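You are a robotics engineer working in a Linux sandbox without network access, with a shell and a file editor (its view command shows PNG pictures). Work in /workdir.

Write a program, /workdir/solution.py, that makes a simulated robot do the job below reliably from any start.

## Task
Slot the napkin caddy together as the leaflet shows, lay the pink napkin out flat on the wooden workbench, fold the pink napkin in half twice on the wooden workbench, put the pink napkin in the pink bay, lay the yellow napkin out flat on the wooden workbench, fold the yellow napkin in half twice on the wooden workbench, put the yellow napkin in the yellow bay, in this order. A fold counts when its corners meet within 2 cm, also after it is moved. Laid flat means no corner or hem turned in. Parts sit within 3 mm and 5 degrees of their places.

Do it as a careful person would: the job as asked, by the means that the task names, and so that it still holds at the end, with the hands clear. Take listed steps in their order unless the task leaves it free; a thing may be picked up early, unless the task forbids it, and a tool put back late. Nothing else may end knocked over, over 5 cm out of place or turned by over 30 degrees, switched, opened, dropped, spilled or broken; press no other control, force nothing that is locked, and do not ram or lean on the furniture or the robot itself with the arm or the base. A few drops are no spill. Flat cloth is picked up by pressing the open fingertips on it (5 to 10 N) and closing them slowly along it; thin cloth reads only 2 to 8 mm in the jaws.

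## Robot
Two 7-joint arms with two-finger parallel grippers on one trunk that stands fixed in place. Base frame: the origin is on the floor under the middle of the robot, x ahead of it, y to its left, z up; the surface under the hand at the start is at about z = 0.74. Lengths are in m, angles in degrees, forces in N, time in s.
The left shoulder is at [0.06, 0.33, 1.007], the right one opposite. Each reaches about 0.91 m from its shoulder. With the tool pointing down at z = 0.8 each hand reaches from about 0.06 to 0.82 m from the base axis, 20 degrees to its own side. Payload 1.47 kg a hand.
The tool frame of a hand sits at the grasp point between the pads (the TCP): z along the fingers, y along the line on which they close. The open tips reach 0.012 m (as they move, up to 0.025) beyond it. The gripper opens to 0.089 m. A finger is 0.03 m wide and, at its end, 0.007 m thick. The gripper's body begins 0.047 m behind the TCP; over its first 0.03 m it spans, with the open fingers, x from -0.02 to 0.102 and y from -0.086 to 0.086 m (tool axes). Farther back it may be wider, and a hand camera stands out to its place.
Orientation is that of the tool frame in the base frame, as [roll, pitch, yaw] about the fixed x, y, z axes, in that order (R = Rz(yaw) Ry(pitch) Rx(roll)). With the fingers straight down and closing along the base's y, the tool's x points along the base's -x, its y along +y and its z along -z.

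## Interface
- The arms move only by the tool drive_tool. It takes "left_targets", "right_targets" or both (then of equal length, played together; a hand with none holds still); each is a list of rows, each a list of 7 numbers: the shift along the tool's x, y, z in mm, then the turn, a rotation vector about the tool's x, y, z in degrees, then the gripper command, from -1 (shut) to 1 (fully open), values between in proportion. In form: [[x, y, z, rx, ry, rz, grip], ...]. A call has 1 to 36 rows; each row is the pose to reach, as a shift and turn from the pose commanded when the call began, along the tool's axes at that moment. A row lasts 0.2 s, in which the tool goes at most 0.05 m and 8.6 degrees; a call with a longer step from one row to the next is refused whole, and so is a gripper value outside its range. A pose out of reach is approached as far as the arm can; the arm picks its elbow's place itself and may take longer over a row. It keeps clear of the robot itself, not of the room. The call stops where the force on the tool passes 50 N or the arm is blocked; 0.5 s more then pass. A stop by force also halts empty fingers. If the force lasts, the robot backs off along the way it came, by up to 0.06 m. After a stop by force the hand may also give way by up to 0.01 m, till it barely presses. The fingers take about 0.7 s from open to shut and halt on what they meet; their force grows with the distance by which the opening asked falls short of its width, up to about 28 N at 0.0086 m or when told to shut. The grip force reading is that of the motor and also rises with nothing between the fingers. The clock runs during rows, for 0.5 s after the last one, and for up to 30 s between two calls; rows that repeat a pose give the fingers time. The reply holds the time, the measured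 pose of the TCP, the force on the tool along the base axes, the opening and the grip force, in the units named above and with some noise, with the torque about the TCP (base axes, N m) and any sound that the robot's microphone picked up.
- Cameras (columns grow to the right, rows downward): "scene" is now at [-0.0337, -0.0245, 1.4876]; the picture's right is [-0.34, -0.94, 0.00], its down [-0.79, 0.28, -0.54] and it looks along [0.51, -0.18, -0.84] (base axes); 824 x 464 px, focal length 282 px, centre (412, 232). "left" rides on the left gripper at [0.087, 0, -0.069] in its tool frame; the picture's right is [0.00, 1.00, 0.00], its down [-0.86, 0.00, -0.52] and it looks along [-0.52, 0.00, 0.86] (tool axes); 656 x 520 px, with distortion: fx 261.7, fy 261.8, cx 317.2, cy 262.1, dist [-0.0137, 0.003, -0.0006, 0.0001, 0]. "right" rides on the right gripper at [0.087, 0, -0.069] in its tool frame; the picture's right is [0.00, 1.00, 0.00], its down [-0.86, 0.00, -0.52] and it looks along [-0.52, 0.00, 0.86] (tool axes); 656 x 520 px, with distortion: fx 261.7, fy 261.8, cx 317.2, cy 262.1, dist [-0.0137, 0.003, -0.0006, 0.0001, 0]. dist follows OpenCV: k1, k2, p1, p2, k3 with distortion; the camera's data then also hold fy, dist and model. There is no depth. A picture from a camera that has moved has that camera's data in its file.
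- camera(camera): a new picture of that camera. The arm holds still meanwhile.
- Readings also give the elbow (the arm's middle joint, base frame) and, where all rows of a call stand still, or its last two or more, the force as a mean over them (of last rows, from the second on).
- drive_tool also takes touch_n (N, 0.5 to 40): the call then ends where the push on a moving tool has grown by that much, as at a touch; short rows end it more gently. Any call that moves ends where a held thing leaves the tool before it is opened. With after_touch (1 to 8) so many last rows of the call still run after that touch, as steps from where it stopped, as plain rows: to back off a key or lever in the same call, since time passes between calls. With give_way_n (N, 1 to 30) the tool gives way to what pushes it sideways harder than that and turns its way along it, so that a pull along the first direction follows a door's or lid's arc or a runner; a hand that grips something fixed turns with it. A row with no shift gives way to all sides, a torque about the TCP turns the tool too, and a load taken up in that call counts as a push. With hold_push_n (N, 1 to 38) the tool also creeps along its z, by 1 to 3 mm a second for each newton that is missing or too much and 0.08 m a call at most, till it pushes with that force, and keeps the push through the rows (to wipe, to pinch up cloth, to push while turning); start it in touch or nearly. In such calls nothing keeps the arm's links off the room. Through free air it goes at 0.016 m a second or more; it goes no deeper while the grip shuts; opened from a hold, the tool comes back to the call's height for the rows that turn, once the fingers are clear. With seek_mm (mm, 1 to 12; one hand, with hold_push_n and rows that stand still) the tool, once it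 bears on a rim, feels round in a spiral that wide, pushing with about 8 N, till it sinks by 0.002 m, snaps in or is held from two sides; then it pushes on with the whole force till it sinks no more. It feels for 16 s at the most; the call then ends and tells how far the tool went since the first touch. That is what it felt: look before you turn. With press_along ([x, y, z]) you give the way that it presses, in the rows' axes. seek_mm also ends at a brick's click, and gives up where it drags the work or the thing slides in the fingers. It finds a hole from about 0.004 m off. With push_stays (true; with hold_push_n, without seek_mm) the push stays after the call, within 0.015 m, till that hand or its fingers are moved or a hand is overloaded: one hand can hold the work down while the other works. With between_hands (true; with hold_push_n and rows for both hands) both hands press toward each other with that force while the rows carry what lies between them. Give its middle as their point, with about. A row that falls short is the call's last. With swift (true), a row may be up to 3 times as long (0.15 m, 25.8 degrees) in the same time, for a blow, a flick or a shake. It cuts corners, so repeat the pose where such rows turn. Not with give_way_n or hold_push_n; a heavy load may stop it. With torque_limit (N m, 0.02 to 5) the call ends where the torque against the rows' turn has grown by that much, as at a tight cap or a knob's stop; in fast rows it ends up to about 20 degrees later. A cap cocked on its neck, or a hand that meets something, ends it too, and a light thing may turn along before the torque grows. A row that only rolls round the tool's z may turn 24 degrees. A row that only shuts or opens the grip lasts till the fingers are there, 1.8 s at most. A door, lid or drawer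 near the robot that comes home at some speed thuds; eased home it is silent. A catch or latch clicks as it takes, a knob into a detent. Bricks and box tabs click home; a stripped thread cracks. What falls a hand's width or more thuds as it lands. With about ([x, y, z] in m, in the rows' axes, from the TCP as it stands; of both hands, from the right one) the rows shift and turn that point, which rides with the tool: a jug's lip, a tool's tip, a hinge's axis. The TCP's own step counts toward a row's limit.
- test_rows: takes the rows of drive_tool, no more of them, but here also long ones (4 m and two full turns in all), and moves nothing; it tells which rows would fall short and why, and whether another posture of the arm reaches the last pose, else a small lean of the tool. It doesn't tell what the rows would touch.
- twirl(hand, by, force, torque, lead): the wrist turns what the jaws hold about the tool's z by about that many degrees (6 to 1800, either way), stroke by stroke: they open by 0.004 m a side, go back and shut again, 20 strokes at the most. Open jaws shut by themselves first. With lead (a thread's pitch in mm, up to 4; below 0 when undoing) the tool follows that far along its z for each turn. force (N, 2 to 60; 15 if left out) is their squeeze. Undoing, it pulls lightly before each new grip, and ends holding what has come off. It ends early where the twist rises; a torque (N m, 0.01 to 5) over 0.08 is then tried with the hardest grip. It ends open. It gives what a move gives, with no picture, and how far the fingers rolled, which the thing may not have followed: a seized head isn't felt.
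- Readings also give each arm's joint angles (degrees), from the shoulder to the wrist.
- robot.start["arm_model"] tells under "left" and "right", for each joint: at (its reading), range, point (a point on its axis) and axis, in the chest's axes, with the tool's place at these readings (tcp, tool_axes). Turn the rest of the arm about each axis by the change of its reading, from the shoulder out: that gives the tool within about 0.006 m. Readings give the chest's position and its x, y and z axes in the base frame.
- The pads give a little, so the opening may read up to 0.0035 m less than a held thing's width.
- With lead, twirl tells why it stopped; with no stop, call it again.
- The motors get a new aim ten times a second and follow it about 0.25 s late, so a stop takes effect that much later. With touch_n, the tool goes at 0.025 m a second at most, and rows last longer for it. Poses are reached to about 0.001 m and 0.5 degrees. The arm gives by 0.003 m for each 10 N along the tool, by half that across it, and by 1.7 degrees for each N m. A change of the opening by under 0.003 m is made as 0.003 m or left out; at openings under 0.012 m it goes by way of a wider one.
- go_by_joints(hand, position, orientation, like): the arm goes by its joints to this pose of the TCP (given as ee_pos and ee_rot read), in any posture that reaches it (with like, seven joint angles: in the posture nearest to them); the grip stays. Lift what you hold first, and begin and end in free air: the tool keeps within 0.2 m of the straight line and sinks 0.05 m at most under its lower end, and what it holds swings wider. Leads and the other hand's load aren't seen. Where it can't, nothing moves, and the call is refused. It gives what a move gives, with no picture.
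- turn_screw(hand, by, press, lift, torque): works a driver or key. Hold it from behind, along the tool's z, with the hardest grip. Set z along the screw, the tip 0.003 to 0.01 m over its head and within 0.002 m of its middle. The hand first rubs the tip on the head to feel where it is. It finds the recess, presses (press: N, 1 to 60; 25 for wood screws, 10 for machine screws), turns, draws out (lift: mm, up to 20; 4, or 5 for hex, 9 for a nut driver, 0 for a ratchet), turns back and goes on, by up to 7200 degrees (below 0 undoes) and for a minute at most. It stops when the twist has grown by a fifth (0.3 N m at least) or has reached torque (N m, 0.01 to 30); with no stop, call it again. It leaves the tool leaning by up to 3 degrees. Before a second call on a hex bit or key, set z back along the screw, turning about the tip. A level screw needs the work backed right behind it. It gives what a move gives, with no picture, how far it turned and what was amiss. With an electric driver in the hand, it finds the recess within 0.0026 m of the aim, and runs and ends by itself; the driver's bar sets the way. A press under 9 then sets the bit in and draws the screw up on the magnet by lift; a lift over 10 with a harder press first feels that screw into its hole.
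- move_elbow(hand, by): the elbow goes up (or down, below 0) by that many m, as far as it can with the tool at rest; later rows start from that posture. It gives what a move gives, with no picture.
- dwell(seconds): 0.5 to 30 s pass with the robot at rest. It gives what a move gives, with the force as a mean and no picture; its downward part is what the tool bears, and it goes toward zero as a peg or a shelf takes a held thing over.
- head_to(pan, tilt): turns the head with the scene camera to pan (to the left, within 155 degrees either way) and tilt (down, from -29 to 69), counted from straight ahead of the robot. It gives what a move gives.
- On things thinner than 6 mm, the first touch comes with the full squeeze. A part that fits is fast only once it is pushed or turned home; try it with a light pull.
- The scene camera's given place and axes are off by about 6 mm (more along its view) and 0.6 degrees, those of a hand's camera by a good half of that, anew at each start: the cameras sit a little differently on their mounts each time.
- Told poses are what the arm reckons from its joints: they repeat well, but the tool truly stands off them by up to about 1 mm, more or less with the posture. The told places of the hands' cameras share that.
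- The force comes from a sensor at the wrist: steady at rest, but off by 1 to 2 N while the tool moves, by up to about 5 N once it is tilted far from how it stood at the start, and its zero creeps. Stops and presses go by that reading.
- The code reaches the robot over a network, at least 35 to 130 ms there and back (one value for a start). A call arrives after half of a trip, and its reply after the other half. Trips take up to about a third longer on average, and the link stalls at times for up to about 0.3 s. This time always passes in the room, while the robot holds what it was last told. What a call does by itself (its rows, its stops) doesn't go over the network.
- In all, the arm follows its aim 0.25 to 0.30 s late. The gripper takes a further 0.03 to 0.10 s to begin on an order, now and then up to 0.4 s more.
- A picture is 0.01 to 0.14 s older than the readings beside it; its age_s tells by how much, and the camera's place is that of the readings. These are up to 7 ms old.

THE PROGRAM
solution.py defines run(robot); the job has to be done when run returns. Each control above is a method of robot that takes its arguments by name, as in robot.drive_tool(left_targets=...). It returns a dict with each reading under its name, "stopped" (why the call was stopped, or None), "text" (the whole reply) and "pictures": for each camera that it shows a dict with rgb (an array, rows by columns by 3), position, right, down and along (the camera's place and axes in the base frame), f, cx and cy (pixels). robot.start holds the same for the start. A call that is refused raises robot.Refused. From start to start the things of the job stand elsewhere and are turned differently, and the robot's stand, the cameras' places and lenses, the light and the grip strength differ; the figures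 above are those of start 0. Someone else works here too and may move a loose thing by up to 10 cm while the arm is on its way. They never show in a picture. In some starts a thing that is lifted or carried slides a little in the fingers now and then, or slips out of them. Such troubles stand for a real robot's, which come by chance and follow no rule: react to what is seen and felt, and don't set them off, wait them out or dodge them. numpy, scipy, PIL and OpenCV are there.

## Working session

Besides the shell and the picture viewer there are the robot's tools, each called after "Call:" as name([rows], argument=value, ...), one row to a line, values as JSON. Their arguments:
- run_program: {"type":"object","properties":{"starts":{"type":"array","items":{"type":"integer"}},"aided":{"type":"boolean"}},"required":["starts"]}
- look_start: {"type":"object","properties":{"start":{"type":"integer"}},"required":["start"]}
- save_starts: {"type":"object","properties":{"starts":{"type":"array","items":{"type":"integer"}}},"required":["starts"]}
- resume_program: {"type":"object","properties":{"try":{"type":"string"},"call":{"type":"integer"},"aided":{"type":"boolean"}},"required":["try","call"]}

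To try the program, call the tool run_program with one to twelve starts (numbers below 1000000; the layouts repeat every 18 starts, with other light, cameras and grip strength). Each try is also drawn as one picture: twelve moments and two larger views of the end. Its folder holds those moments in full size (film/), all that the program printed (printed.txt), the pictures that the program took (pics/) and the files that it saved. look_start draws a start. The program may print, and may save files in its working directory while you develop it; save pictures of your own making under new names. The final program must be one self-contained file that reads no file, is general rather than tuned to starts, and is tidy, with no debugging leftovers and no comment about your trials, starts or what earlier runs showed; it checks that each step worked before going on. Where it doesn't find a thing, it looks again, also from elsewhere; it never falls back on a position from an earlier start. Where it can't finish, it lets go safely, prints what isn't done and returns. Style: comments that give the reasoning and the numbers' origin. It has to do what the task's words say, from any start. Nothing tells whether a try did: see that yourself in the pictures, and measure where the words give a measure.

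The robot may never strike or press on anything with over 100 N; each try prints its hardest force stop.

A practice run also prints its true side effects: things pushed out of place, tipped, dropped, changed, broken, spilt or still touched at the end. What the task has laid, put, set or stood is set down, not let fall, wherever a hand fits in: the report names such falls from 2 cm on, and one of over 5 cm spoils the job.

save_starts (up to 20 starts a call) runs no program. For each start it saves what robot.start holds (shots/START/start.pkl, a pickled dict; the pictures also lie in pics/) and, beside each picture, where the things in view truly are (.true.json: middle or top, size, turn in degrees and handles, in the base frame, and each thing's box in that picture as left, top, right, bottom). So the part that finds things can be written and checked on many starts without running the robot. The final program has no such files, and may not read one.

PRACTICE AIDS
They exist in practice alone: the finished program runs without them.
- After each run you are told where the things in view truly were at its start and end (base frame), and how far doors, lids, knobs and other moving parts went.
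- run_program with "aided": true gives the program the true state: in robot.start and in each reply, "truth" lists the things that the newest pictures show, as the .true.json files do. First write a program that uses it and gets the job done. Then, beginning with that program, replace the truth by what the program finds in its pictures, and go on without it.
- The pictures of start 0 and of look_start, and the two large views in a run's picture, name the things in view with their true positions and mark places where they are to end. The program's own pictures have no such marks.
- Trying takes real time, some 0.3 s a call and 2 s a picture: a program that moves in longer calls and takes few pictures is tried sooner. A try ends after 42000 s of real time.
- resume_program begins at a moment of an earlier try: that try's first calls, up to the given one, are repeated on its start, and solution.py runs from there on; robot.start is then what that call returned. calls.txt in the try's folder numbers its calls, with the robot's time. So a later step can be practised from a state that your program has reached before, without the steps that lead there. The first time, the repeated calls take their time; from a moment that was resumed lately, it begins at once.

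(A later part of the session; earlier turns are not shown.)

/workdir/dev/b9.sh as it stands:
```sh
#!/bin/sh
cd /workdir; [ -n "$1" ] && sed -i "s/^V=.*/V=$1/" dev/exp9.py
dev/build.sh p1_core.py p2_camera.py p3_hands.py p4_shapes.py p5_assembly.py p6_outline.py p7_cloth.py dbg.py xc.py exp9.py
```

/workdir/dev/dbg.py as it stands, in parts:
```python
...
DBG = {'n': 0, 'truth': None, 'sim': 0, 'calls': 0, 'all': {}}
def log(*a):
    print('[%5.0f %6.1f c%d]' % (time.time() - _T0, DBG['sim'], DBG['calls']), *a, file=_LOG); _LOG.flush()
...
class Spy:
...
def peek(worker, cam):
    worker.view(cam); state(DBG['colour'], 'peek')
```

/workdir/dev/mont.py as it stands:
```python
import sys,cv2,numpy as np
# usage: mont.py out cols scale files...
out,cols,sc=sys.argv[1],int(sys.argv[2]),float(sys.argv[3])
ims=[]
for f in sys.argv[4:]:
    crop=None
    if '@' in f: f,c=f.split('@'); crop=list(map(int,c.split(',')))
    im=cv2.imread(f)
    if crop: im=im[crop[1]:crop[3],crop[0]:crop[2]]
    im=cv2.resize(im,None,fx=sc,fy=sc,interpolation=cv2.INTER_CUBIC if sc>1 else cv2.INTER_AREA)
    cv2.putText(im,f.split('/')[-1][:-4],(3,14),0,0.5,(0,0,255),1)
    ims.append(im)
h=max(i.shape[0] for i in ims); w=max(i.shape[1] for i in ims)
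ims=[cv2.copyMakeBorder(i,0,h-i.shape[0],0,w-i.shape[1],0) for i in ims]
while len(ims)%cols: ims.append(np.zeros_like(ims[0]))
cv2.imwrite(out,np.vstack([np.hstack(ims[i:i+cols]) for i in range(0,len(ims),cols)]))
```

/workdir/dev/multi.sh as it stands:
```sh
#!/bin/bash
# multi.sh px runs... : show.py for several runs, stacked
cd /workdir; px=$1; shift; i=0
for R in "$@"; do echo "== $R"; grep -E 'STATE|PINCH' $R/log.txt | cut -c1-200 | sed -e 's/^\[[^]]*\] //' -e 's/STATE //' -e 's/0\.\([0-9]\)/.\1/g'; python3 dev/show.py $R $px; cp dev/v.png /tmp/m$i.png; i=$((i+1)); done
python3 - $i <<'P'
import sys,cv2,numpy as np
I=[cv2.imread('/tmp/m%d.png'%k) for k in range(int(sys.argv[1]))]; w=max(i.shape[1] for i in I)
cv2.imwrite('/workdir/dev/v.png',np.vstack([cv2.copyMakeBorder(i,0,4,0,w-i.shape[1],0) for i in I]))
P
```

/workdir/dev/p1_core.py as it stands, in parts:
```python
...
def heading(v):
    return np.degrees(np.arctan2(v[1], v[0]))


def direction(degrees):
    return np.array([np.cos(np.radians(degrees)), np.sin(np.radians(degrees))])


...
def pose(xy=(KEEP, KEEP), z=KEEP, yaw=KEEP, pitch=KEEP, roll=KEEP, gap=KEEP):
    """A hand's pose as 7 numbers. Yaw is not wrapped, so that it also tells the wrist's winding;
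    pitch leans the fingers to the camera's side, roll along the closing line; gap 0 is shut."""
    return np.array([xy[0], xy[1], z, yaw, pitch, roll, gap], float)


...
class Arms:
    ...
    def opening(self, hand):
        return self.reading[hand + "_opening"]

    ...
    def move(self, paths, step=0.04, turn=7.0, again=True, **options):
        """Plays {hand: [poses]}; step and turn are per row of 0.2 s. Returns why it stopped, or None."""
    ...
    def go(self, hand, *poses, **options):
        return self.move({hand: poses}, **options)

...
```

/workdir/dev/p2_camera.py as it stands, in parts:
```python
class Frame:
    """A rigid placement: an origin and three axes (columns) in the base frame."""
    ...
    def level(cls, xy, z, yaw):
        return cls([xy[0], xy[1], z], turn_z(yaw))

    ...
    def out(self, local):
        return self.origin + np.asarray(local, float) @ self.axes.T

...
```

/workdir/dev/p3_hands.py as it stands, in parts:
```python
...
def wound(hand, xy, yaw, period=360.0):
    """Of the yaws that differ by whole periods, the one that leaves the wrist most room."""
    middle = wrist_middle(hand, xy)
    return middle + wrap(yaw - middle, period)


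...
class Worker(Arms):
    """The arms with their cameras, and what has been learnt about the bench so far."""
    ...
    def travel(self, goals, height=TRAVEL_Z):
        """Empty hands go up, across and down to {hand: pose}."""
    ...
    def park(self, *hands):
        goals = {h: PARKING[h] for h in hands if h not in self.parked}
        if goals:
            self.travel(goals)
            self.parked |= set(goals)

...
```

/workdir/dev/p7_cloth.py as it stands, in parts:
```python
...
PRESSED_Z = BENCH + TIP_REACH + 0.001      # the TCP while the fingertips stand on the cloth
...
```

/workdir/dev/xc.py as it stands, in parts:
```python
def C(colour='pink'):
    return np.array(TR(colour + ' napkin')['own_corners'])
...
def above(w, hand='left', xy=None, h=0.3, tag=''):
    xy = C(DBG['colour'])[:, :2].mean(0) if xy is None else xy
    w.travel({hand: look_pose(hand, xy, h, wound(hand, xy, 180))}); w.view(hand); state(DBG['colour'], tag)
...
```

View /workdir/dev/v.png

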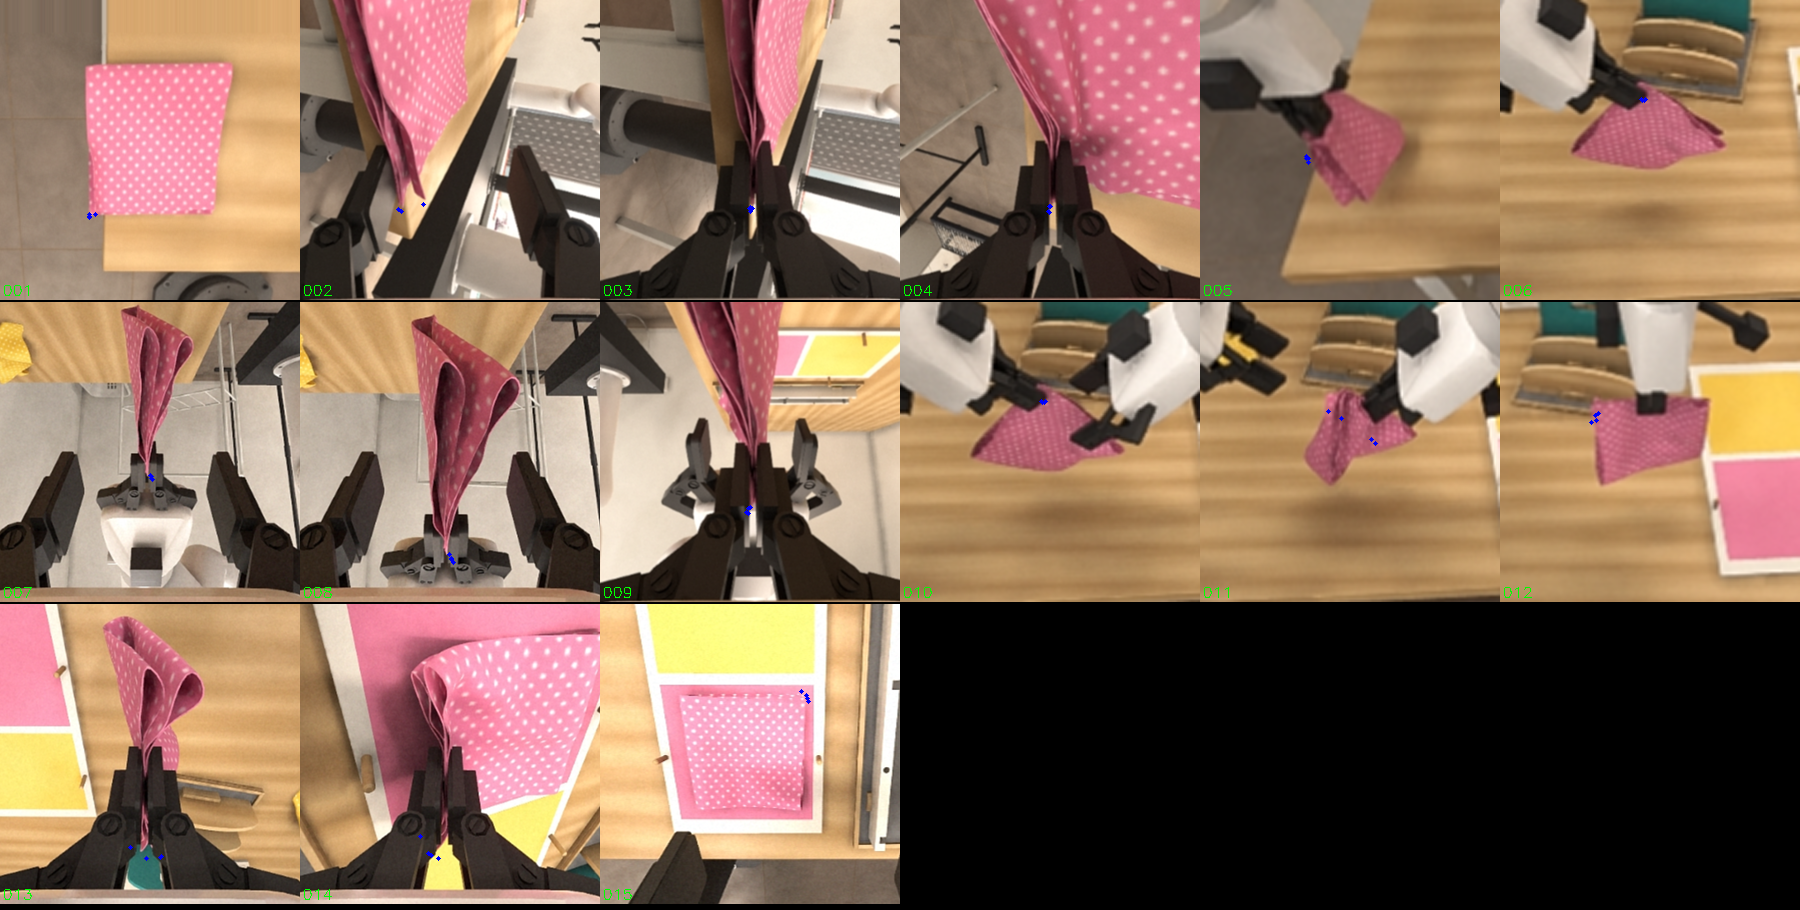

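```bash
cd /workdir
cp dev/exp9.py dev/exp45.py
grep -B4 'PINCH' runs/017_start66/log.txt | sed -n '1,5p;13,23p' | sed -e 's/^\[[^]]*\] //' | cut -c1-330; echo; grep TWO runs/017_start66/log.txt | head -2 | cut -c1-300; echo; grep -B3 'PINCH' runs/017_start59/log.txt | sed -n '6,9p' | sed -e 's/^\[[^]]*\] //' | cut -c1-330; echo;  grep -B2 'PINCH' runs/017_start65/log.txt | sed -n '9,19p' | sed -e 's/^\[[^]]*\] //' | cut -c1-200; for r in runs/017*; do grep SPACE $r/log.txt | tail -1 | sed -e 's/np.float64//g' -e 's/\([0-9]\.[0-9][0-9][0-9]\)[0-9]*/\1/g' | cut -c20-130; done
python3 dev/mont.py dev/v.png 4 0.68 runs/017_start{62,54,55,56,59,65,66,68}/v013.png
```

```text
   {'hand': 'left', 'position': [0.502644532798235, 0.01870763808719064, 0.93], 'orientation': [-179.99999999999997, 0.0, -87.65594461145209], 'like': [np.float64(35.11702816958653), 20, 0, 100, 0, 70, np.float64(-52.538916441865524)]} l[0.503, 0.0189, 0.9298][179.9, -0.1, -87.6] F[-0.1, 0.4, -0.1] o0.0889 j7=-50 
    l[0.5025, 0.0192, 0.7995][179.9, -0.1, -87.5] F[-0.1, 0.3, 0.1] o0.0300 j7=-49 
    l[0.5031, 0.0185, 0.7686][179.9, -0.1, -87.5] F[-0.2, 0.4, 0.1] o0.0300 j7=-49 
   {'hold_push_n': 6} l[0.518, 0.0179, 0.7658][-179.8, -0.1, -87.6] F[-1.2, 0.6, 5.1] o0.0000 j7=-49 
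PINCH [0.0]
   {'hand': 'right', 'position': [0.477754058727421, -0.06372664576620755, 0.93], 'orientation': [180.0, 0.0, -64.67002912818066], 'like': [np.float64(32.513135855417715), 20, 0, 100, 0, 70, np.float64(97.18316498359837)]} r[0.4776, -0.0633, 0.9293][180.0, -0.3, -64.8] F[0.0, 0.0, 0.0] o0.0499 j7=98 
    l[0.3457, 0.0953, 0.8002][179.9, 0.2, -26.8] F[0.0, 0.5, -0.1] o0.0300 j7=12 r[0.4775, -0.0633, 0.7994][179.7, 0.1, -64.8] F[-0.4, 0.2, 0.1] o0.0300 j7=97 
    l[0.3454, 0.095, 0.7674][179.9, 0.2, -26.8] F[0.0, 0.5, 0.1] o0.0300 j7=13 r[0.478, -0.0632, 0.7685][179.8, 0.1, -64.8] F[0.0, 0.0, 0.3] o0.0300 j7=96 
   {'hold_push_n': 6} l[0.3395, 0.0813, 0.7657][179.9, -0.3, -26.5] F[0.5, 1.3, 4.9] o0.0020 j7=16 r[0.4652, -0.0694, 0.766][-179.7, 0.0, -64.9] F[0.4, 1.0, 4.3] o0.0000 j7=97 
PINCH [0.002, 0.0]
--
   {'hand': 'right', 'position': [0.4644830852205537, -0.07247902738651361, 0.93], 'orientation': [180.0, 0.0, -64.71419621997677], 'like': [np.float64(32.48355606989194), 20, 0, 100, 0, 70, np.float64(97.1977522898687)]} r[0.464, -0.0723, 0.9293][-179.9, -0.1, -64.7] F[0.0, 0.0, 0.2] o0.0503 j7=98 
    l[0.3317, 0.0876, 0.8][-180.0, 0.1, 121.0] F[0.1, 0.4, -0.2] o0.0296 j7=161 r[0.4655, -0.0725, 0.8006][-179.9, -0.1, -64.7] F[0.2, 0.3, 0.4] o0.0304 j7=100 
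    l[0.3319, 0.0877, 0.768][-180.0, 0.1, 121.0] F[0.0, 0.4, -0.2] o0.0296 j7=170 r[0.4647, -0.0723, 0.7686][-179.9, -0.1, -64.7] F[0.0, 0.1, 0.4] o0.0304 j7=101 
   {'hold_push_n': 6} l[0.3202, 0.0793, 0.7658][179.8, 0.1, 120.9] F[1.2, 1.3, 4.3] o0.0016 j7=173 r[0.4527, -0.0786, 0.7662][-179.8, 0.1, -64.7] F[0.9, 0.5, 4.7] o0.0000 j7=100 
PINCH [0.0016, 0.0]

[  300  155.9 c87] TWO {'left': (array([0.3513, 0.1064]), array([0.447 , 0.8946]), np.float64(153.45169977712214)), 'right': (array([ 0.4895, -0.0582]), array([0.9039, 0.4278]), np.float64(-244.67002912818066))} {'left': np.float64(90.0), 'right': np.float64(-270.0)} 40.021599943721554 STRAIGHT
[  352  182.2 c102] TWO {'left': (array([0.3432, 0.0945]), array([0.8567, 0.5158]), np.float64(301.0528025940308)), 'right': (array([ 0.4762, -0.0669]), array([0.9042, 0.4271]), np.float64(-244.71419621997677))} {'left': np.float64(270.0), 'right': np.float64(-270.0)} 39.49158609822152 STRAIGHT

    l[0.4069, 0.3451, 0.8006][-180.0, -0.1, -19.8] F[0.1, 0.0, 0.0] o0.0297 j7=-21 r[0.2922, 0.1709, 0.7999][-180.0, -0.1, 62.0] F[0.1, 0.1, 0.0] o0.0300 j7=4 
    l[0.407, 0.3452, 0.7676][-180.0, 0.0, -19.8] F[-0.1, 0.0, 0.3] o0.0297 j7=-23 r[0.2923, 0.1711, 0.7686][-180.0, -0.1, 62.0] F[0.0, 0.2, 0.1] o0.0300 j7=5 
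   {'hold_push_n': 6} l[0.4032, 0.3316, 0.766][-179.7, 0.0, -19.8] F[0.1, 1.2, 4.4] o0.0019 j7=-20 r[0.3052, 0.1663, 0.7666][-179.9, -0.5, 62.0] F[-0.7, 0.8, 5.1] o0.0000 j7=3 
PINCH [0.0019, 0.0]

    l[0.2705, 0.2129, 0.7685][-179.7, 0.3, -0.8] F[0.3, -0.2, 0.3] o0.0357 j7=29 
   {'hold_push_n': 6} l[0.2718, 0.2297, 0.767][-179.8, 0.2, -1.0] F[-0.8, -1.4, 6.5] o0.0012 j7=26 
PINCH [0.0012]
--
    l[0.3364, 0.2341, 0.7678][-179.8, 0.1, 23.2] F[0.0, -0.1, 0.1] o0.0363 j7=42 
   {'hold_push_n': 6} l[0.3307, 0.2503, 0.7658][179.8, -0.3, 23.0] F[-0.1, 0.4, 5.2] o0.0015 j7=39 
PINCH [0.0015]
--
    l[0.2641, 0.2383, 0.7684][179.9, 0.1, -10.6] F[-0.1, -0.2, 0.4] o0.0360 j7=13 
   {'hold_push_n': 6} l[0.2686, 0.2554, 0.7674][179.9, -0.3, -10.4] F[0.4, -1.2, 4.2] o0.0000 j7=10 
PINCH [0.0]
SPACE {'edge': (0.25), 'end': (0.580), 'y': (-0.030), 'depth': (0.330), 'far_hem': (0.515), 'middle': array([ 0
SPACE {'edge': (0.246), 'end': (0.548), 'y': (0.069), 'depth': (0.302), 'far_hem': (0.511), 'middle': array([0.
SPACE {'edge': (0.246), 'end': (0.548), 'y': (0.219), 'depth': (0.302), 'far_hem': (0.511), 'middle': array([0.
SPACE {'edge': (0.25), 'end': (0.566), 'y': (0.209), 'depth': (0.316), 'far_hem': (0.515), 'middle': array([0.3
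SPACE {'edge': (0.334), 'end': (0.338), 'y': (0.333), 'depth': (0.003), 'far_hem': (0.32), 'middle': array([0.1
SPACE {'edge': (0.200), 'end': (0.492), 'y': (0.074), 'depth': (0.291), 'far_hem': (0.465), 'middle': array([0.
SPACE {'edge': (0.198), 'end': (0.486), 'y': (-0.045), 'depth': (0.288), 'far_hem': (0.463), 'middle': array([ 
SPACE {'edge': (0.298), 'end': (0.608), 'y': (0.119), 'depth': (0.310), 'far_hem': (0.563), 'middle': array([0.
```

View /workdir/dev/v.png

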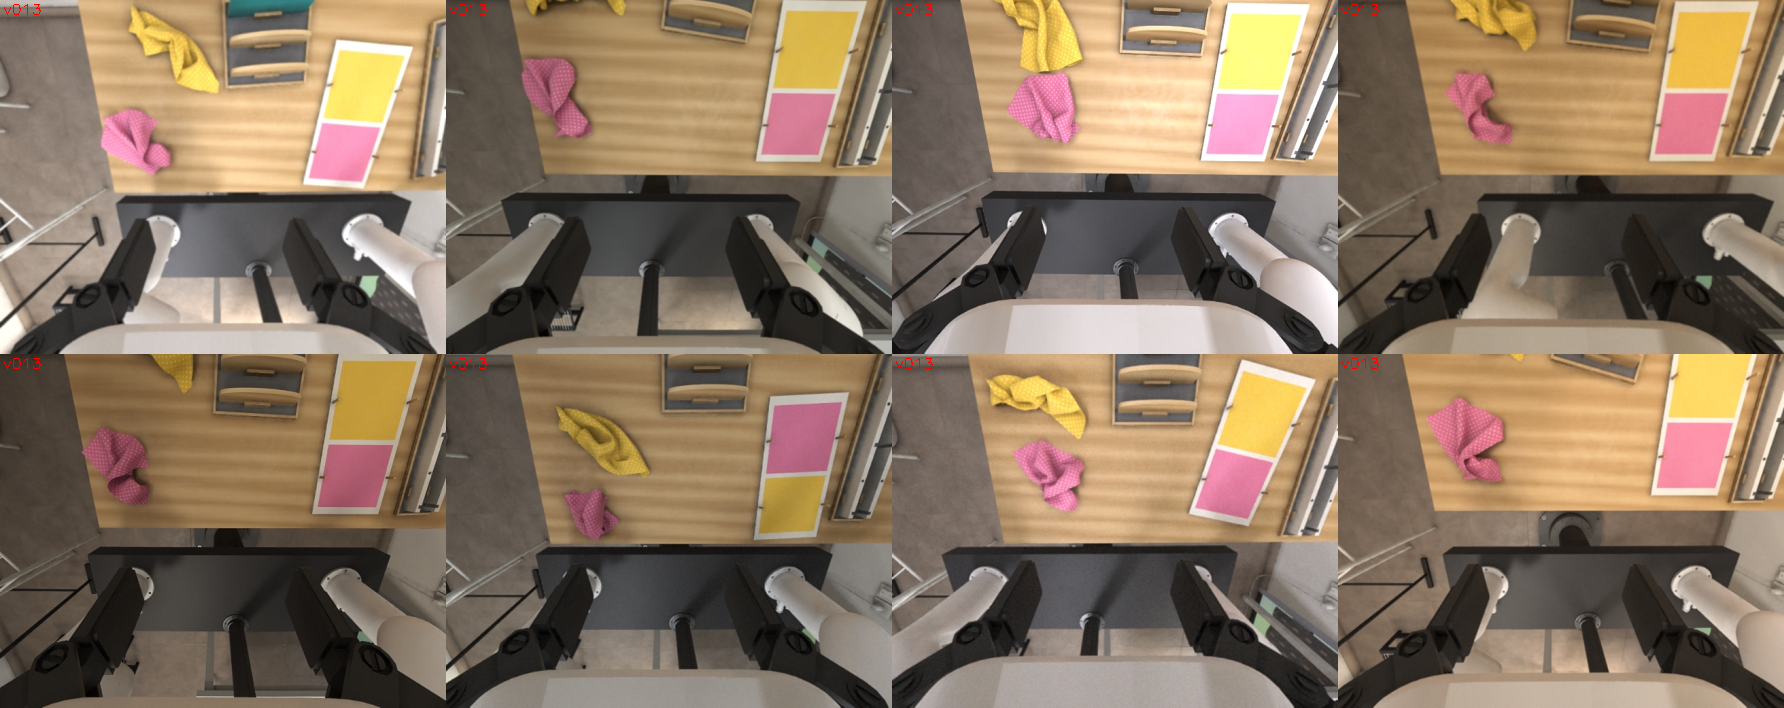

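```bash
cd /workdir; ls runs/040_start68 | tr '\n' ' ' | cut -c1-400; echo; grep -vE 'pic|like' runs/040_start68/log.txt | head -24 | sed -e 's/^\[[^]]*\] //' | cut -c1-210; sed -n '84,90p' runs/017_start66/calls.txt | cut -c1-150
cat > dev/exp9.py <<'E'
V=1
def pinch2(w,h,place,out,gap,lean,force,pre=2,outside=0.002):
    yaw=wound(h,place,heading(out)+90,180); roll=-lean*np.sign(direction(yaw-90)@out)
    start=place-(gap/2-outside)*out
    w.travel({h:pose(start+0.025*np.sin(np.radians(lean))*out,0.80,yaw,0,roll,gap)}); w.go(h,pose(z=PRESSED_Z+0.002),step=0.02); start=w.aim[h][:2].copy()
    gaps=[gap]*pre+[*np.linspace(gap,0.013,3)[1:],0,0]
    w.move({h:[pose(start-(gap-g)/2*out,gap=g) for g in gaps]},hold_push_n=force); o=w.opening(h); w.go(h,pose(z=0.785),pose())
    log('PINCH',gap,lean,force,o,w.opening(h)); peek(w,h); return w.opening(h)>0.0007
def run(robot):
    robot=Spy(robot); w=Worker(robot); DBG['colour']='pink'; w.caddy=Frame.level((0.448,-0.416),0.748,-12); w.park('left')
    for gap,lean,force in ((0.03,0,6),(0.03,2.5,6),(0.03,0,10),(0.036,0,6),(0.036,2.5,9)):
        above(w,'right'); c=C()[:,:2]; out=np.array([0.9039,0.4278]); al=np.array([-out[1],out[0]])
        if pinch2(w,'right',c[1]+0.017*al+0.001*out,out,gap,lean,force): break
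E
dev/b9.sh
```

```text
calls.txt film film.png log.txt pics printed.txt s012.png solution.py v001.pkl v001.png v002.pkl v002.png v003.pkl v003.png v004.pkl v004.png v005.pkl v005.png v006.pkl v006.png v007.pkl v007.png v008.pkl v008.png v009.pkl v009.png v010.pkl v010.png v011.pkl v011.png v012.pkl v012.png 

STATE BEGIN open 0.96 top 0.753 d [254, 241, 256, 234, 348, 348] [[0.549, 0.246, 0.752], [0.555, -0.008, 0.753], [0.314, -0.011, 0.743], [0.315, 0.245, 0.741]] 
    l[0.5085, 0.2261, 0.8002][179.9, 0.1, 89.9] F[0.3, 0.0, 0.2] o0.0122 j7=102 r[0.5152, 0.0119, 0.7999][-180.0, 0.1, -90.2] F[0.1, 0.0, 0.6] o0.0122 j7=127 
    l[0.5087, 0.2262, 0.7679][180.0, 0.1, 89.9] F[0.2, 0.1, 0.1] o0.0122 j7=102 r[0.5154, 0.0121, 0.768][-179.9, 0.1, -90.2] F[0.2, -0.1, 0.6] o0.0122 j7=127 
   {'hold_push_n': 3} l[0.5379, 0.2259, 0.7626][180.0, 0.0, 89.9] F[0.2, -0.1, 0.0] o0.0704 j7=101 r[0.5442, 0.0122, 0.7626][-179.9, 0.1, -90.1] F[0.2, -0.2, 0.4] o0.0697 j7=125 
    l[0.5369, 0.2259, 0.8301][179.9, 0.1, 89.9] F[0.2, 0.2, -0.3] o0.0704 j7=101 r[0.5432, 0.0122, 0.8301][-179.9, 0.1, -90.2] F[0.2, -0.1, 0.1] o0.0697 j7=125 
    r[0.5434, 0.0122, 0.9296][-179.9, 0.1, -90.1] F[0.0, 0.2, 0.3] o0.0697 j7=125 
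    r[0.27, -0.5497, 0.9998][179.8, -0.2, 69.9] F[0.17, -0.03, 0.4] o0.0697 j7=-115 
    l[0.537, 0.2263, 0.9304][179.9, 0.1, 89.8] F[-0.2, 0.0, 0.2] o0.0704 j7=102 
    l[0.5118, 0.1197, 0.8003][180.0, 0.0, 89.8] F[0.0, -0.1, 0.4] o0.0122 j7=114 
    l[0.512, 0.1197, 0.7681][180.0, 0.0, 89.7] F[0.0, 0.0, 0.0] o0.0122 j7=114 
   {'hold_push_n': 3} l[0.5408, 0.1196, 0.7617][180.0, 0.0, 89.7] F[-0.3, 0.2, 0.0] o0.0704 j7=112 
    l[0.5406, 0.1192, 0.8305][179.9, 0.1, 89.7] F[0.0, 0.1, -0.1] o0.0704 j7=112 
    l[0.5403, 0.1191, 0.9298][180.0, 0.0, 89.7] F[-0.4, -0.1, -0.2] o0.0704 j7=113 
    l[0.3772, 0.1191, 0.9529][179.8, -13.1, -0.2] F[0.17, 0.09, 0.21] o0.0887 j7=44 
STATE IRONED open 0.99 top 0.753 d [255, 251, 255, 245, 355, 355] [[0.569, 0.247, 0.752], [0.572, -0.008, 0.751], [0.321, -0.008, 0.743], [0.324, 0.247, 0.741]] 
    l[0.5692, 0.2246, 0.8002][-180.0, -0.3, 89.3] F[0.0, -0.2, 0.1] o0.0299 j7=99 r[0.5674, 0.0086, 0.8002][180.0, 0.0, -90.7] F[0.1, 0.0, 0.6] o0.0296 j7=123 
    l[0.5689, 0.2242, 0.7682][-180.0, -0.3, 89.3] F[0.1, -0.1, 0.1] o0.0299 j7=98 r[0.567, 0.0089, 0.7688][180.0, -0.1, -90.7] F[0.0, -0.1, 0.5] o0.0296 j7=123 
STATE peek open 0.99 top 0.753 d [255, 251, 255, 245, 355, 355] [[0.569, 0.247, 0.752], [0.572, -0.008, 0.751], [0.321, -0.008, 0.743], [0.324, 0.247, 0.741]] 
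    l[0.5669, 0.2238, 0.7689][179.9, 0.2, 89.2] F[-0.2, 0.1, -0.1] o0.0017 j7=98 r[0.564, 0.009, 0.7691][180.0, 0.0, -90.7] F[0.1, -0.2, 0.4] o0.0017 j7=123 
PINCH [0.0017, 0.0017]
STATE peek open 0.96 top 0.753 d [255, 243, 256, 239, 353, 349] [[0.568, 0.247, 0.752], [0.564, -0.008, 0.753], [0.321, -0.006, 0.743], [0.329, 0.25, 0.741]] 
    l[0.3383, 0.2267, 0.7768][179.9, 0.2, 89.2] F[-0.1, 0.0, -0.1] o0.0017 j7=110 r[0.3358, 0.0126, 0.7767][180.0, 0.0, -90.7] F[0.3, -0.1, 0.4] o0.0017 j7=142 
STATE peek open 0.49 top 0.761 d [254, 22, 256, 21, 257, 254] [[0.339, 0.25, 0.76], [0.336, -0.004, 0.76], [0.322, -0.006, 0.743], [0.329, 0.25, 0.741]] 
    l[0.3382, 0.2268, 0.7769][180.0, 0.2, 89.2] F[-0.14, 0.08, 0.09] o0.0394 j7=110 r[0.3357, 0.0124, 0.7767][180.0, -0.1, -90.7] F[0.09, -0.13, 0.52] o0.0394 j7=142 
84 150.6 s drive_tool
85 154.7 s go_by_joints
86 155.9 s drive_tool
87 155.9 s camera
88 158.1 s go_by_joints
89 163.1 s go_by_joints
90 165.0 s drive_tool
```

Call:
resume_program(try="017_start66", call=87, aided=true)

```text
start 66: the program ran to its end; ended at 241 s after 53 calls; force stops 0; side effects: none; picture: runs/046_start66/film.png
truly, at the start (base frame, m): caddy side middle [0.412, -0.651, 0.762], turned -91.0 degrees; caddy side middle [0.414, -0.601, 0.762], turned 89.0 degrees; caddy end board middle [0.543, -0.17, 0.776], turned -90.0 degrees; caddy end board middle [0.603, -0.17, 0.776], turned -90.0 degrees; caddy divider middle [0.663, -0.17, 0.796], turned -90.0 degrees; pink napkin middle [0.377, 0.083, 0.758], its own corners [[0.348, 0.072, 0.741], [0.3, 0.033, 0.742], [0.385, 0.015, 0.741], [0.453, 0.19, 0.742]], 31% lying open; wooden workbench top [0.598, -0.51, 0.74], turned -90.0 degrees; pink bay top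 [0.366, -0.399, 0.748], turned -102.0 degrees; yellow napkin middle [0.571, 0.121, 0.756], its own corners [[0.608, 0.228, 0.753], [0.58, 0.17, 0.741], [0.482, 0.016, 0.741], [0.56, 0.151, 0.777]], 22% lying open; yellow bay top [0.53, -0.433, 0.748], turned -102.0 degrees; napkin caddy middle [0.448, -0.416, 0.756], turned -102.0 degrees; board tray middle [0.603, -0.17, 0.751], turned -90.0 degrees; narrow tray middle [0.413, -0.626, 0.747], turned -91.0 degrees; leaflet middle [0.813, -0.243, 0.873], turned -89.0 degrees
truly, at the end (base frame, m): caddy side middle [0.412, -0.651, 0.762], turned -91.0 degrees; caddy side middle [0.414, -0.601, 0.762], turned 89.0 degrees; caddy end board middle [0.543, -0.17, 0.776], turned -90.0 degrees; caddy end board middle [0.603, -0.17, 0.776], turned -90.0 degrees; caddy divider middle [0.663, -0.17, 0.796], turned -90.0 degrees; pink napkin middle [0.313, -0.077, 0.742], its own corners [[0.204, -0.088, 0.741], [0.249, -0.242, 0.742], [0.481, -0.134, 0.741], [0.361, 0.087, 0.742]], 89% lying open; wooden workbench top [0.598, -0.51, 0.74], turned -90.0 degrees; pink bay top [0.366, -0.399, 0.748], turned -102.0 degrees; yellow napkin middle [0.572, 0.119, 0.755], its own corners [[0.607, 0.228, 0.754], [0.58, 0.17, 0.741], [0.493, 0.005, 0.741], [0.559, 0.147, 0.773]], 23% lying open; yellow bay top [0.53, -0.433, 0.748], turned -102.0 degrees; napkin caddy middle [0.448, -0.416, 0.756], turned -102.0 degrees; board tray middle [0.603, -0.17, 0.751], turned -90.0 degrees; narrow tray middle [0.413, -0.626, 0.747], turned -91.0 degrees
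```

```bash
cd /workdir; dev/multi.sh 360 runs/046_start66; grep hold_push runs/046_start66/log.txt | cut -c20-200
```

```text
== runs/046_start66
 open .71 top .764 d [116, 186, 247, 231, 227, 306] [[.272, -.109, .741], [.353, -.193, .741], [.497, -.075, .741], [.336, .113, .741]] 
PINCH .03 0 6 .0 .0
peek open .78 top .764 d [115, 236, 250, 231, 254, 318] [[.266, -.108, .741], [.329, -.205, .741], [.516, -.061, .741], [.336, .113, .741]] 
 open .78 top .764 d [115, 236, 250, 231, 254, 318] [[.266, -.108, .741], [.329, -.205, .741], [.516, -.061, .741], [.336, .113, .741]] 
PINCH .03 2.5 6 .0 .0
peek open .82 top .767 d [125, 254, 250, 233, 266, 329] [[.247, -.104, .741], [.302, -.217, .741], [.512, -.073, .741], [.341, .11, .742]] 
 open .82 top .767 d [125, 254, 250, 233, 266, 329] [[.247, -.104, .741], [.302, -.217, .741], [.512, -.073, .741], [.341, .11, .742]] 
PINCH .03 0 10 .0 .0
peek open .85 top .763 d [138, 256, 251, 233, 273, 335] [[.228, -.098, .741], [.278, -.227, .742], [.501, -.1, .741], [.35, .101, .742]] 
 open .85 top .763 d [138, 256, 251, 233, 273, 335] [[.228, -.098, .741], [.278, -.227, .742], [.501, -.1, .741], [.35, .101, .742]] 
PINCH .036 0 6 .0 .0
peek open .89 top .757 d [160, 255, 251, 235, 280, 347] [[.204, -.088, .741], [.249, -.242, .741], [.481, -.134, .741], [.361, .087, .742]] 
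 open .89 top .757 d [160, 255, 251, 235, 280, 347] [[.204, -.088, .741], [.249, -.242, .741], [.481, -.134, .741], [.361, .087, .742]] 
PINCH .036 2.5 9 .0367 .0
peek open .89 top .757 d [160, 255, 251, 235, 280, 347] [[.204, -.088, .741], [.249, -.242, .742], [.481, -.134, .741], [.361, .087, .742]] 
  {'hold_push_n': 6} r[0.323, -0.1881, 0.7655][179.6, 0.2, 115.2] F[0.5, 0.3, 5.7] o0.0000 j7=-83 
   {'hold_push_n': 6} r[0.2987, -0.2004, 0.7656][-177.4, 0.1, 115.5] F[0.8, 0.7, 4.5] o0.0000 j7=-87 
   {'hold_push_n': 10} r[0.2736, -0.2115, 0.7652][179.1, -0.1, 115.2] F[1.6, 1.8, 8.7] o0.0000 j7=-86 
   {'hold_push_n': 6} r[0.243, -0.2251, 0.7653][179.8, 0.0, 115.4] F[1.0, 0.2, 4.5] o0.0000 j7=-85  right hand out of reach, approached as far as the arm can: row 5 (row 5: joint 4 
   {'hold_push_n': 9} r[0.2313, -0.2314, 0.7653][-178.1, 0.0, 115.4] F[1.3, -0.1, 7.5] o0.0367 j7=-100  right hand out of reach, approached as far as the arm can: row 2 (row 2: the 
```

View /workdir/dev/v.png

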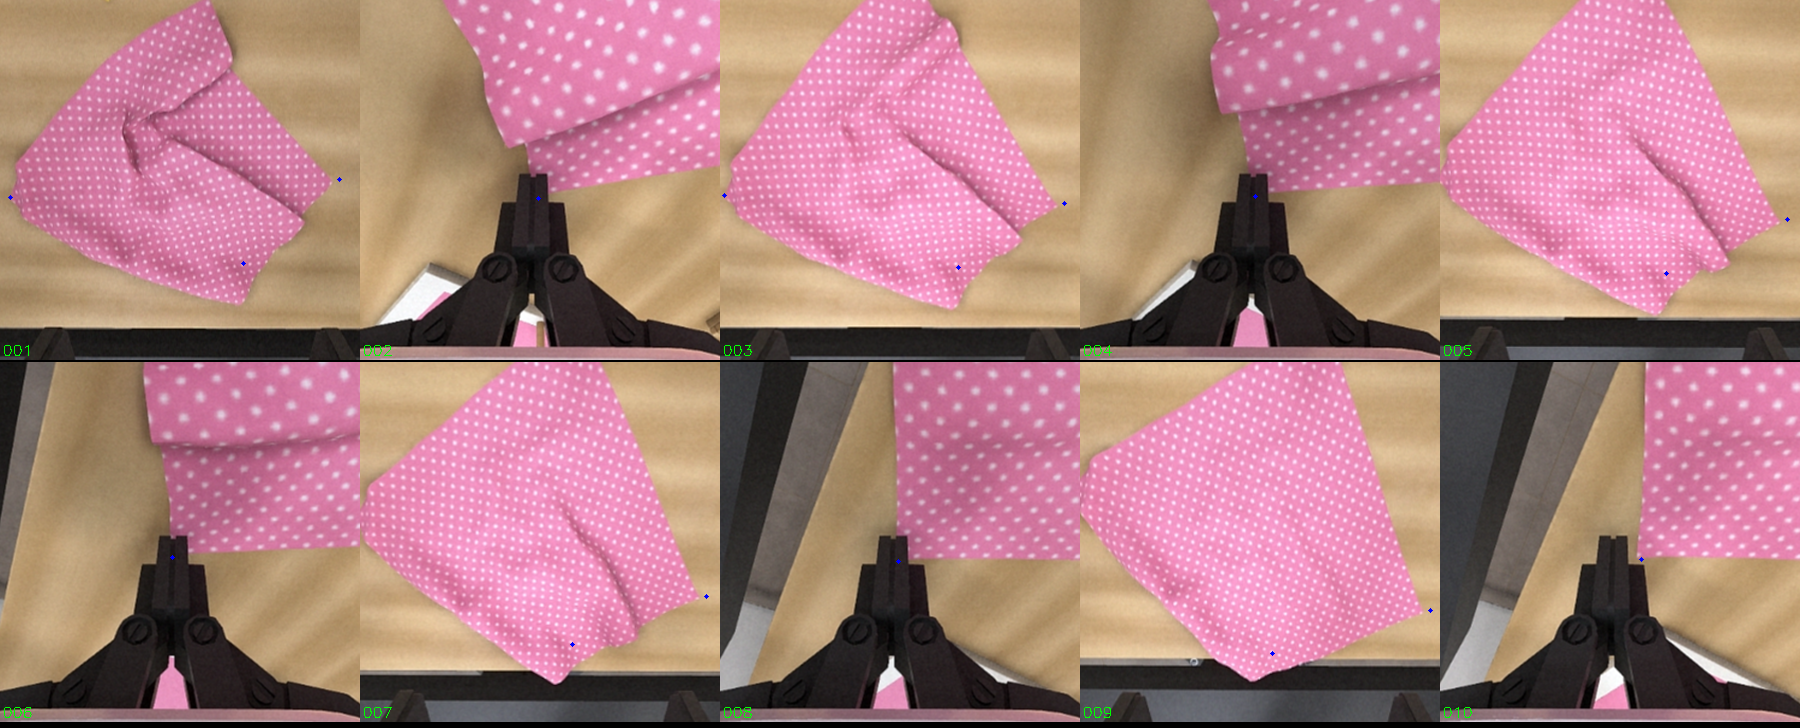

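```bash
cd /workdir; sed -i 's/c\[1\]+0.017\*al+0.001\*out/c[2]+0.018*al+0.001*out/' dev/exp9.py; sed -i 's/((0.03,0,6),(0.03,2.5,6),(0.03,0,10),(0.036,0,6),(0.036,2.5,9))/((0.03,0,6),(0.03,3,6),(0.03,0,10),(0.04,0,6),(0.04,3,9))/' dev/exp9.py; sed -i 's/    gaps=\[gap\]\*pre/    peek(w,h); gaps=[gap]*pre/' dev/exp9.py; dev/b9.sh; grep -A22 '^def run' runs/040_start68/solution.py | head -12 | cut -c1-330
```

```text
def run(robot):
    robot=Spy(robot); w=Worker(robot); DBG['colour']='pink'; w.parked={'right'}; w.caddy=Frame.level((0.523,-0.24),0.748,0); edge=0.308; ye=0.459
    state('pink','BEGIN')
    near,far,along,out=flat_frame(); t=heading(along)-90
    iron2(w,{'left':(far[0]-0.02*along,270+t),'right':(far[1]+0.02*along,-270+t)},out)
    iron2(w,{'left':(far.mean(0),270+t)},out); above(w,tag='IRONED')
    fold1v(w)
    mid,along,n,a,b=strip_frame([0,1])
    twist(w,'left',mid,180,90-heading(along),[0.42,ye+0.022-0.128]); above(w,tag='SLID')
    fold2c(w,ye,end=-40,drop=0.012)
    side(w,'left',C()[:,:2].mean(0)+[0.02,0],90,tag='end side')
```

Call:
resume_program(try="017_start66", call=87, aided=true)

```text
start 66: the program ran to its end; ended at 192 s after 24 calls; force stops 0; side effects: napkin pink is still touched; picture: runs/047_start66/film.png
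truly, at the start (base frame, m): caddy side middle [0.412, -0.651, 0.762], turned -91.0 degrees; caddy side middle [0.414, -0.601, 0.762], turned 89.0 degrees; caddy end board middle [0.543, -0.17, 0.776], turned -90.0 degrees; caddy end board middle [0.603, -0.17, 0.776], turned -90.0 degrees; caddy divider middle [0.663, -0.17, 0.796], turned -90.0 degrees; pink napkin middle [0.377, 0.083, 0.758], its own corners [[0.348, 0.072, 0.741], [0.3, 0.033, 0.742], [0.385, 0.015, 0.741], [0.453, 0.19, 0.742]], 31% lying open; wooden workbench top [0.598, -0.51, 0.74], turned -90.0 degrees; pink bay top [0.366, -0.399, 0.748], turned -102.0 degrees; yellow napkin middle [0.571, 0.121, 0.756], its own corners [[0.608, 0.228, 0.753], [0.58, 0.17, 0.741], [0.482, 0.016, 0.741], [0.56, 0.151, 0.777]], 22% lying open; yellow bay top [0.53, -0.433, 0.748], turned -102.0 degrees; napkin caddy middle [0.448, -0.416, 0.756], turned -102.0 degrees; board tray middle [0.603, -0.17, 0.751], turned -90.0 degrees; narrow tray middle [0.413, -0.626, 0.747], turned -91.0 degrees; leaflet middle [0.813, -0.243, 0.873], turned -89.0 degrees
truly, at the end (base frame, m): caddy side middle [0.414, -0.601, 0.762], turned 89.0 degrees; caddy end board middle [0.543, -0.17, 0.776], turned -90.0 degrees; caddy end board middle [0.603, -0.17, 0.776], turned -90.0 degrees; caddy divider middle [0.663, -0.17, 0.796], turned -90.0 degrees; pink napkin middle [0.354, -0.048, 0.746], its own corners [[0.272, -0.109, 0.741], [0.355, -0.192, 0.741], [0.478, -0.083, 0.757], [0.338, 0.113, 0.741]], 69% lying open; wooden workbench top [0.598, -0.51, 0.74], turned -90.0 degrees; pink bay top [0.366, -0.399, 0.748], turned -102.0 degrees; yellow napkin middle [0.572, 0.119, 0.755], its own corners [[0.607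, 0.228, 0.754], [0.58, 0.17, 0.741], [0.493, 0.005, 0.741], [0.559, 0.147, 0.773]], 23% lying open; yellow bay top [0.53, -0.433, 0.748], turned -102.0 degrees; board tray middle [0.603, -0.17, 0.751], turned -90.0 degrees; napkin caddy middle [0.448, -0.416, 0.756], turned -102.0 degrees; leaflet middle [0.813, -0.243, 0.873], turned -89.0 degrees
```

```bash
cd /workdir; dev/multi.sh 300 runs/047_start66; grep hold_push runs/047_start66/log.txt | cut -c20-200
```

```text
== runs/047_start66
 open .71 top .764 d [116, 186, 247, 231, 227, 306] [[.272, -.109, .741], [.353, -.193, .741], [.497, -.075, .741], [.336, .113, .741]] 
peek open .71 top .764 d [116, 187, 247, 231, 228, 306] [[.272, -.109, .741], [.353, -.193, .741], [.498, -.074, .741], [.336, .113, .741]] 
PINCH .03 0 6 .0 .0
peek open .72 top .763 d [116, 191, 247, 231, 233, 305] [[.272, -.109, .741], [.354, -.192, .741], [.502, -.071, .741], [.336, .113, .741]] 
 open .72 top .763 d [116, 191, 247, 231, 233, 305] [[.272, -.109, .741], [.354, -.192, .741], [.502, -.071, .741], [.336, .113, .741]] 
peek open .72 top .763 d [116, 191, 247, 231, 233, 305] [[.272, -.109, .741], [.354, -.192, .741], [.502, -.071, .741], [.336, .113, .741]] 
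PINCH .03 3 6 .002 .002
peek open .69 top .769 d [117, 165, 241, 231, 208, 305] [[.272, -.109, .741], [.355, -.192, .741], [.478, -.083, .757], [.338, .113, .741]] 
   {'hold_push_n': 6} r[0.4662, -0.0691, 0.7659][179.4, 0.1, 115.4] F[1.2, 0.2, 4.7] o0.0000 j7=-81 
   {'hold_push_n': 6} r[0.4724, -0.0648, 0.7658][-177.5, -0.1, 115.2] F[1.1, 0.3, 5.3] o0.0020 j7=-82 
```

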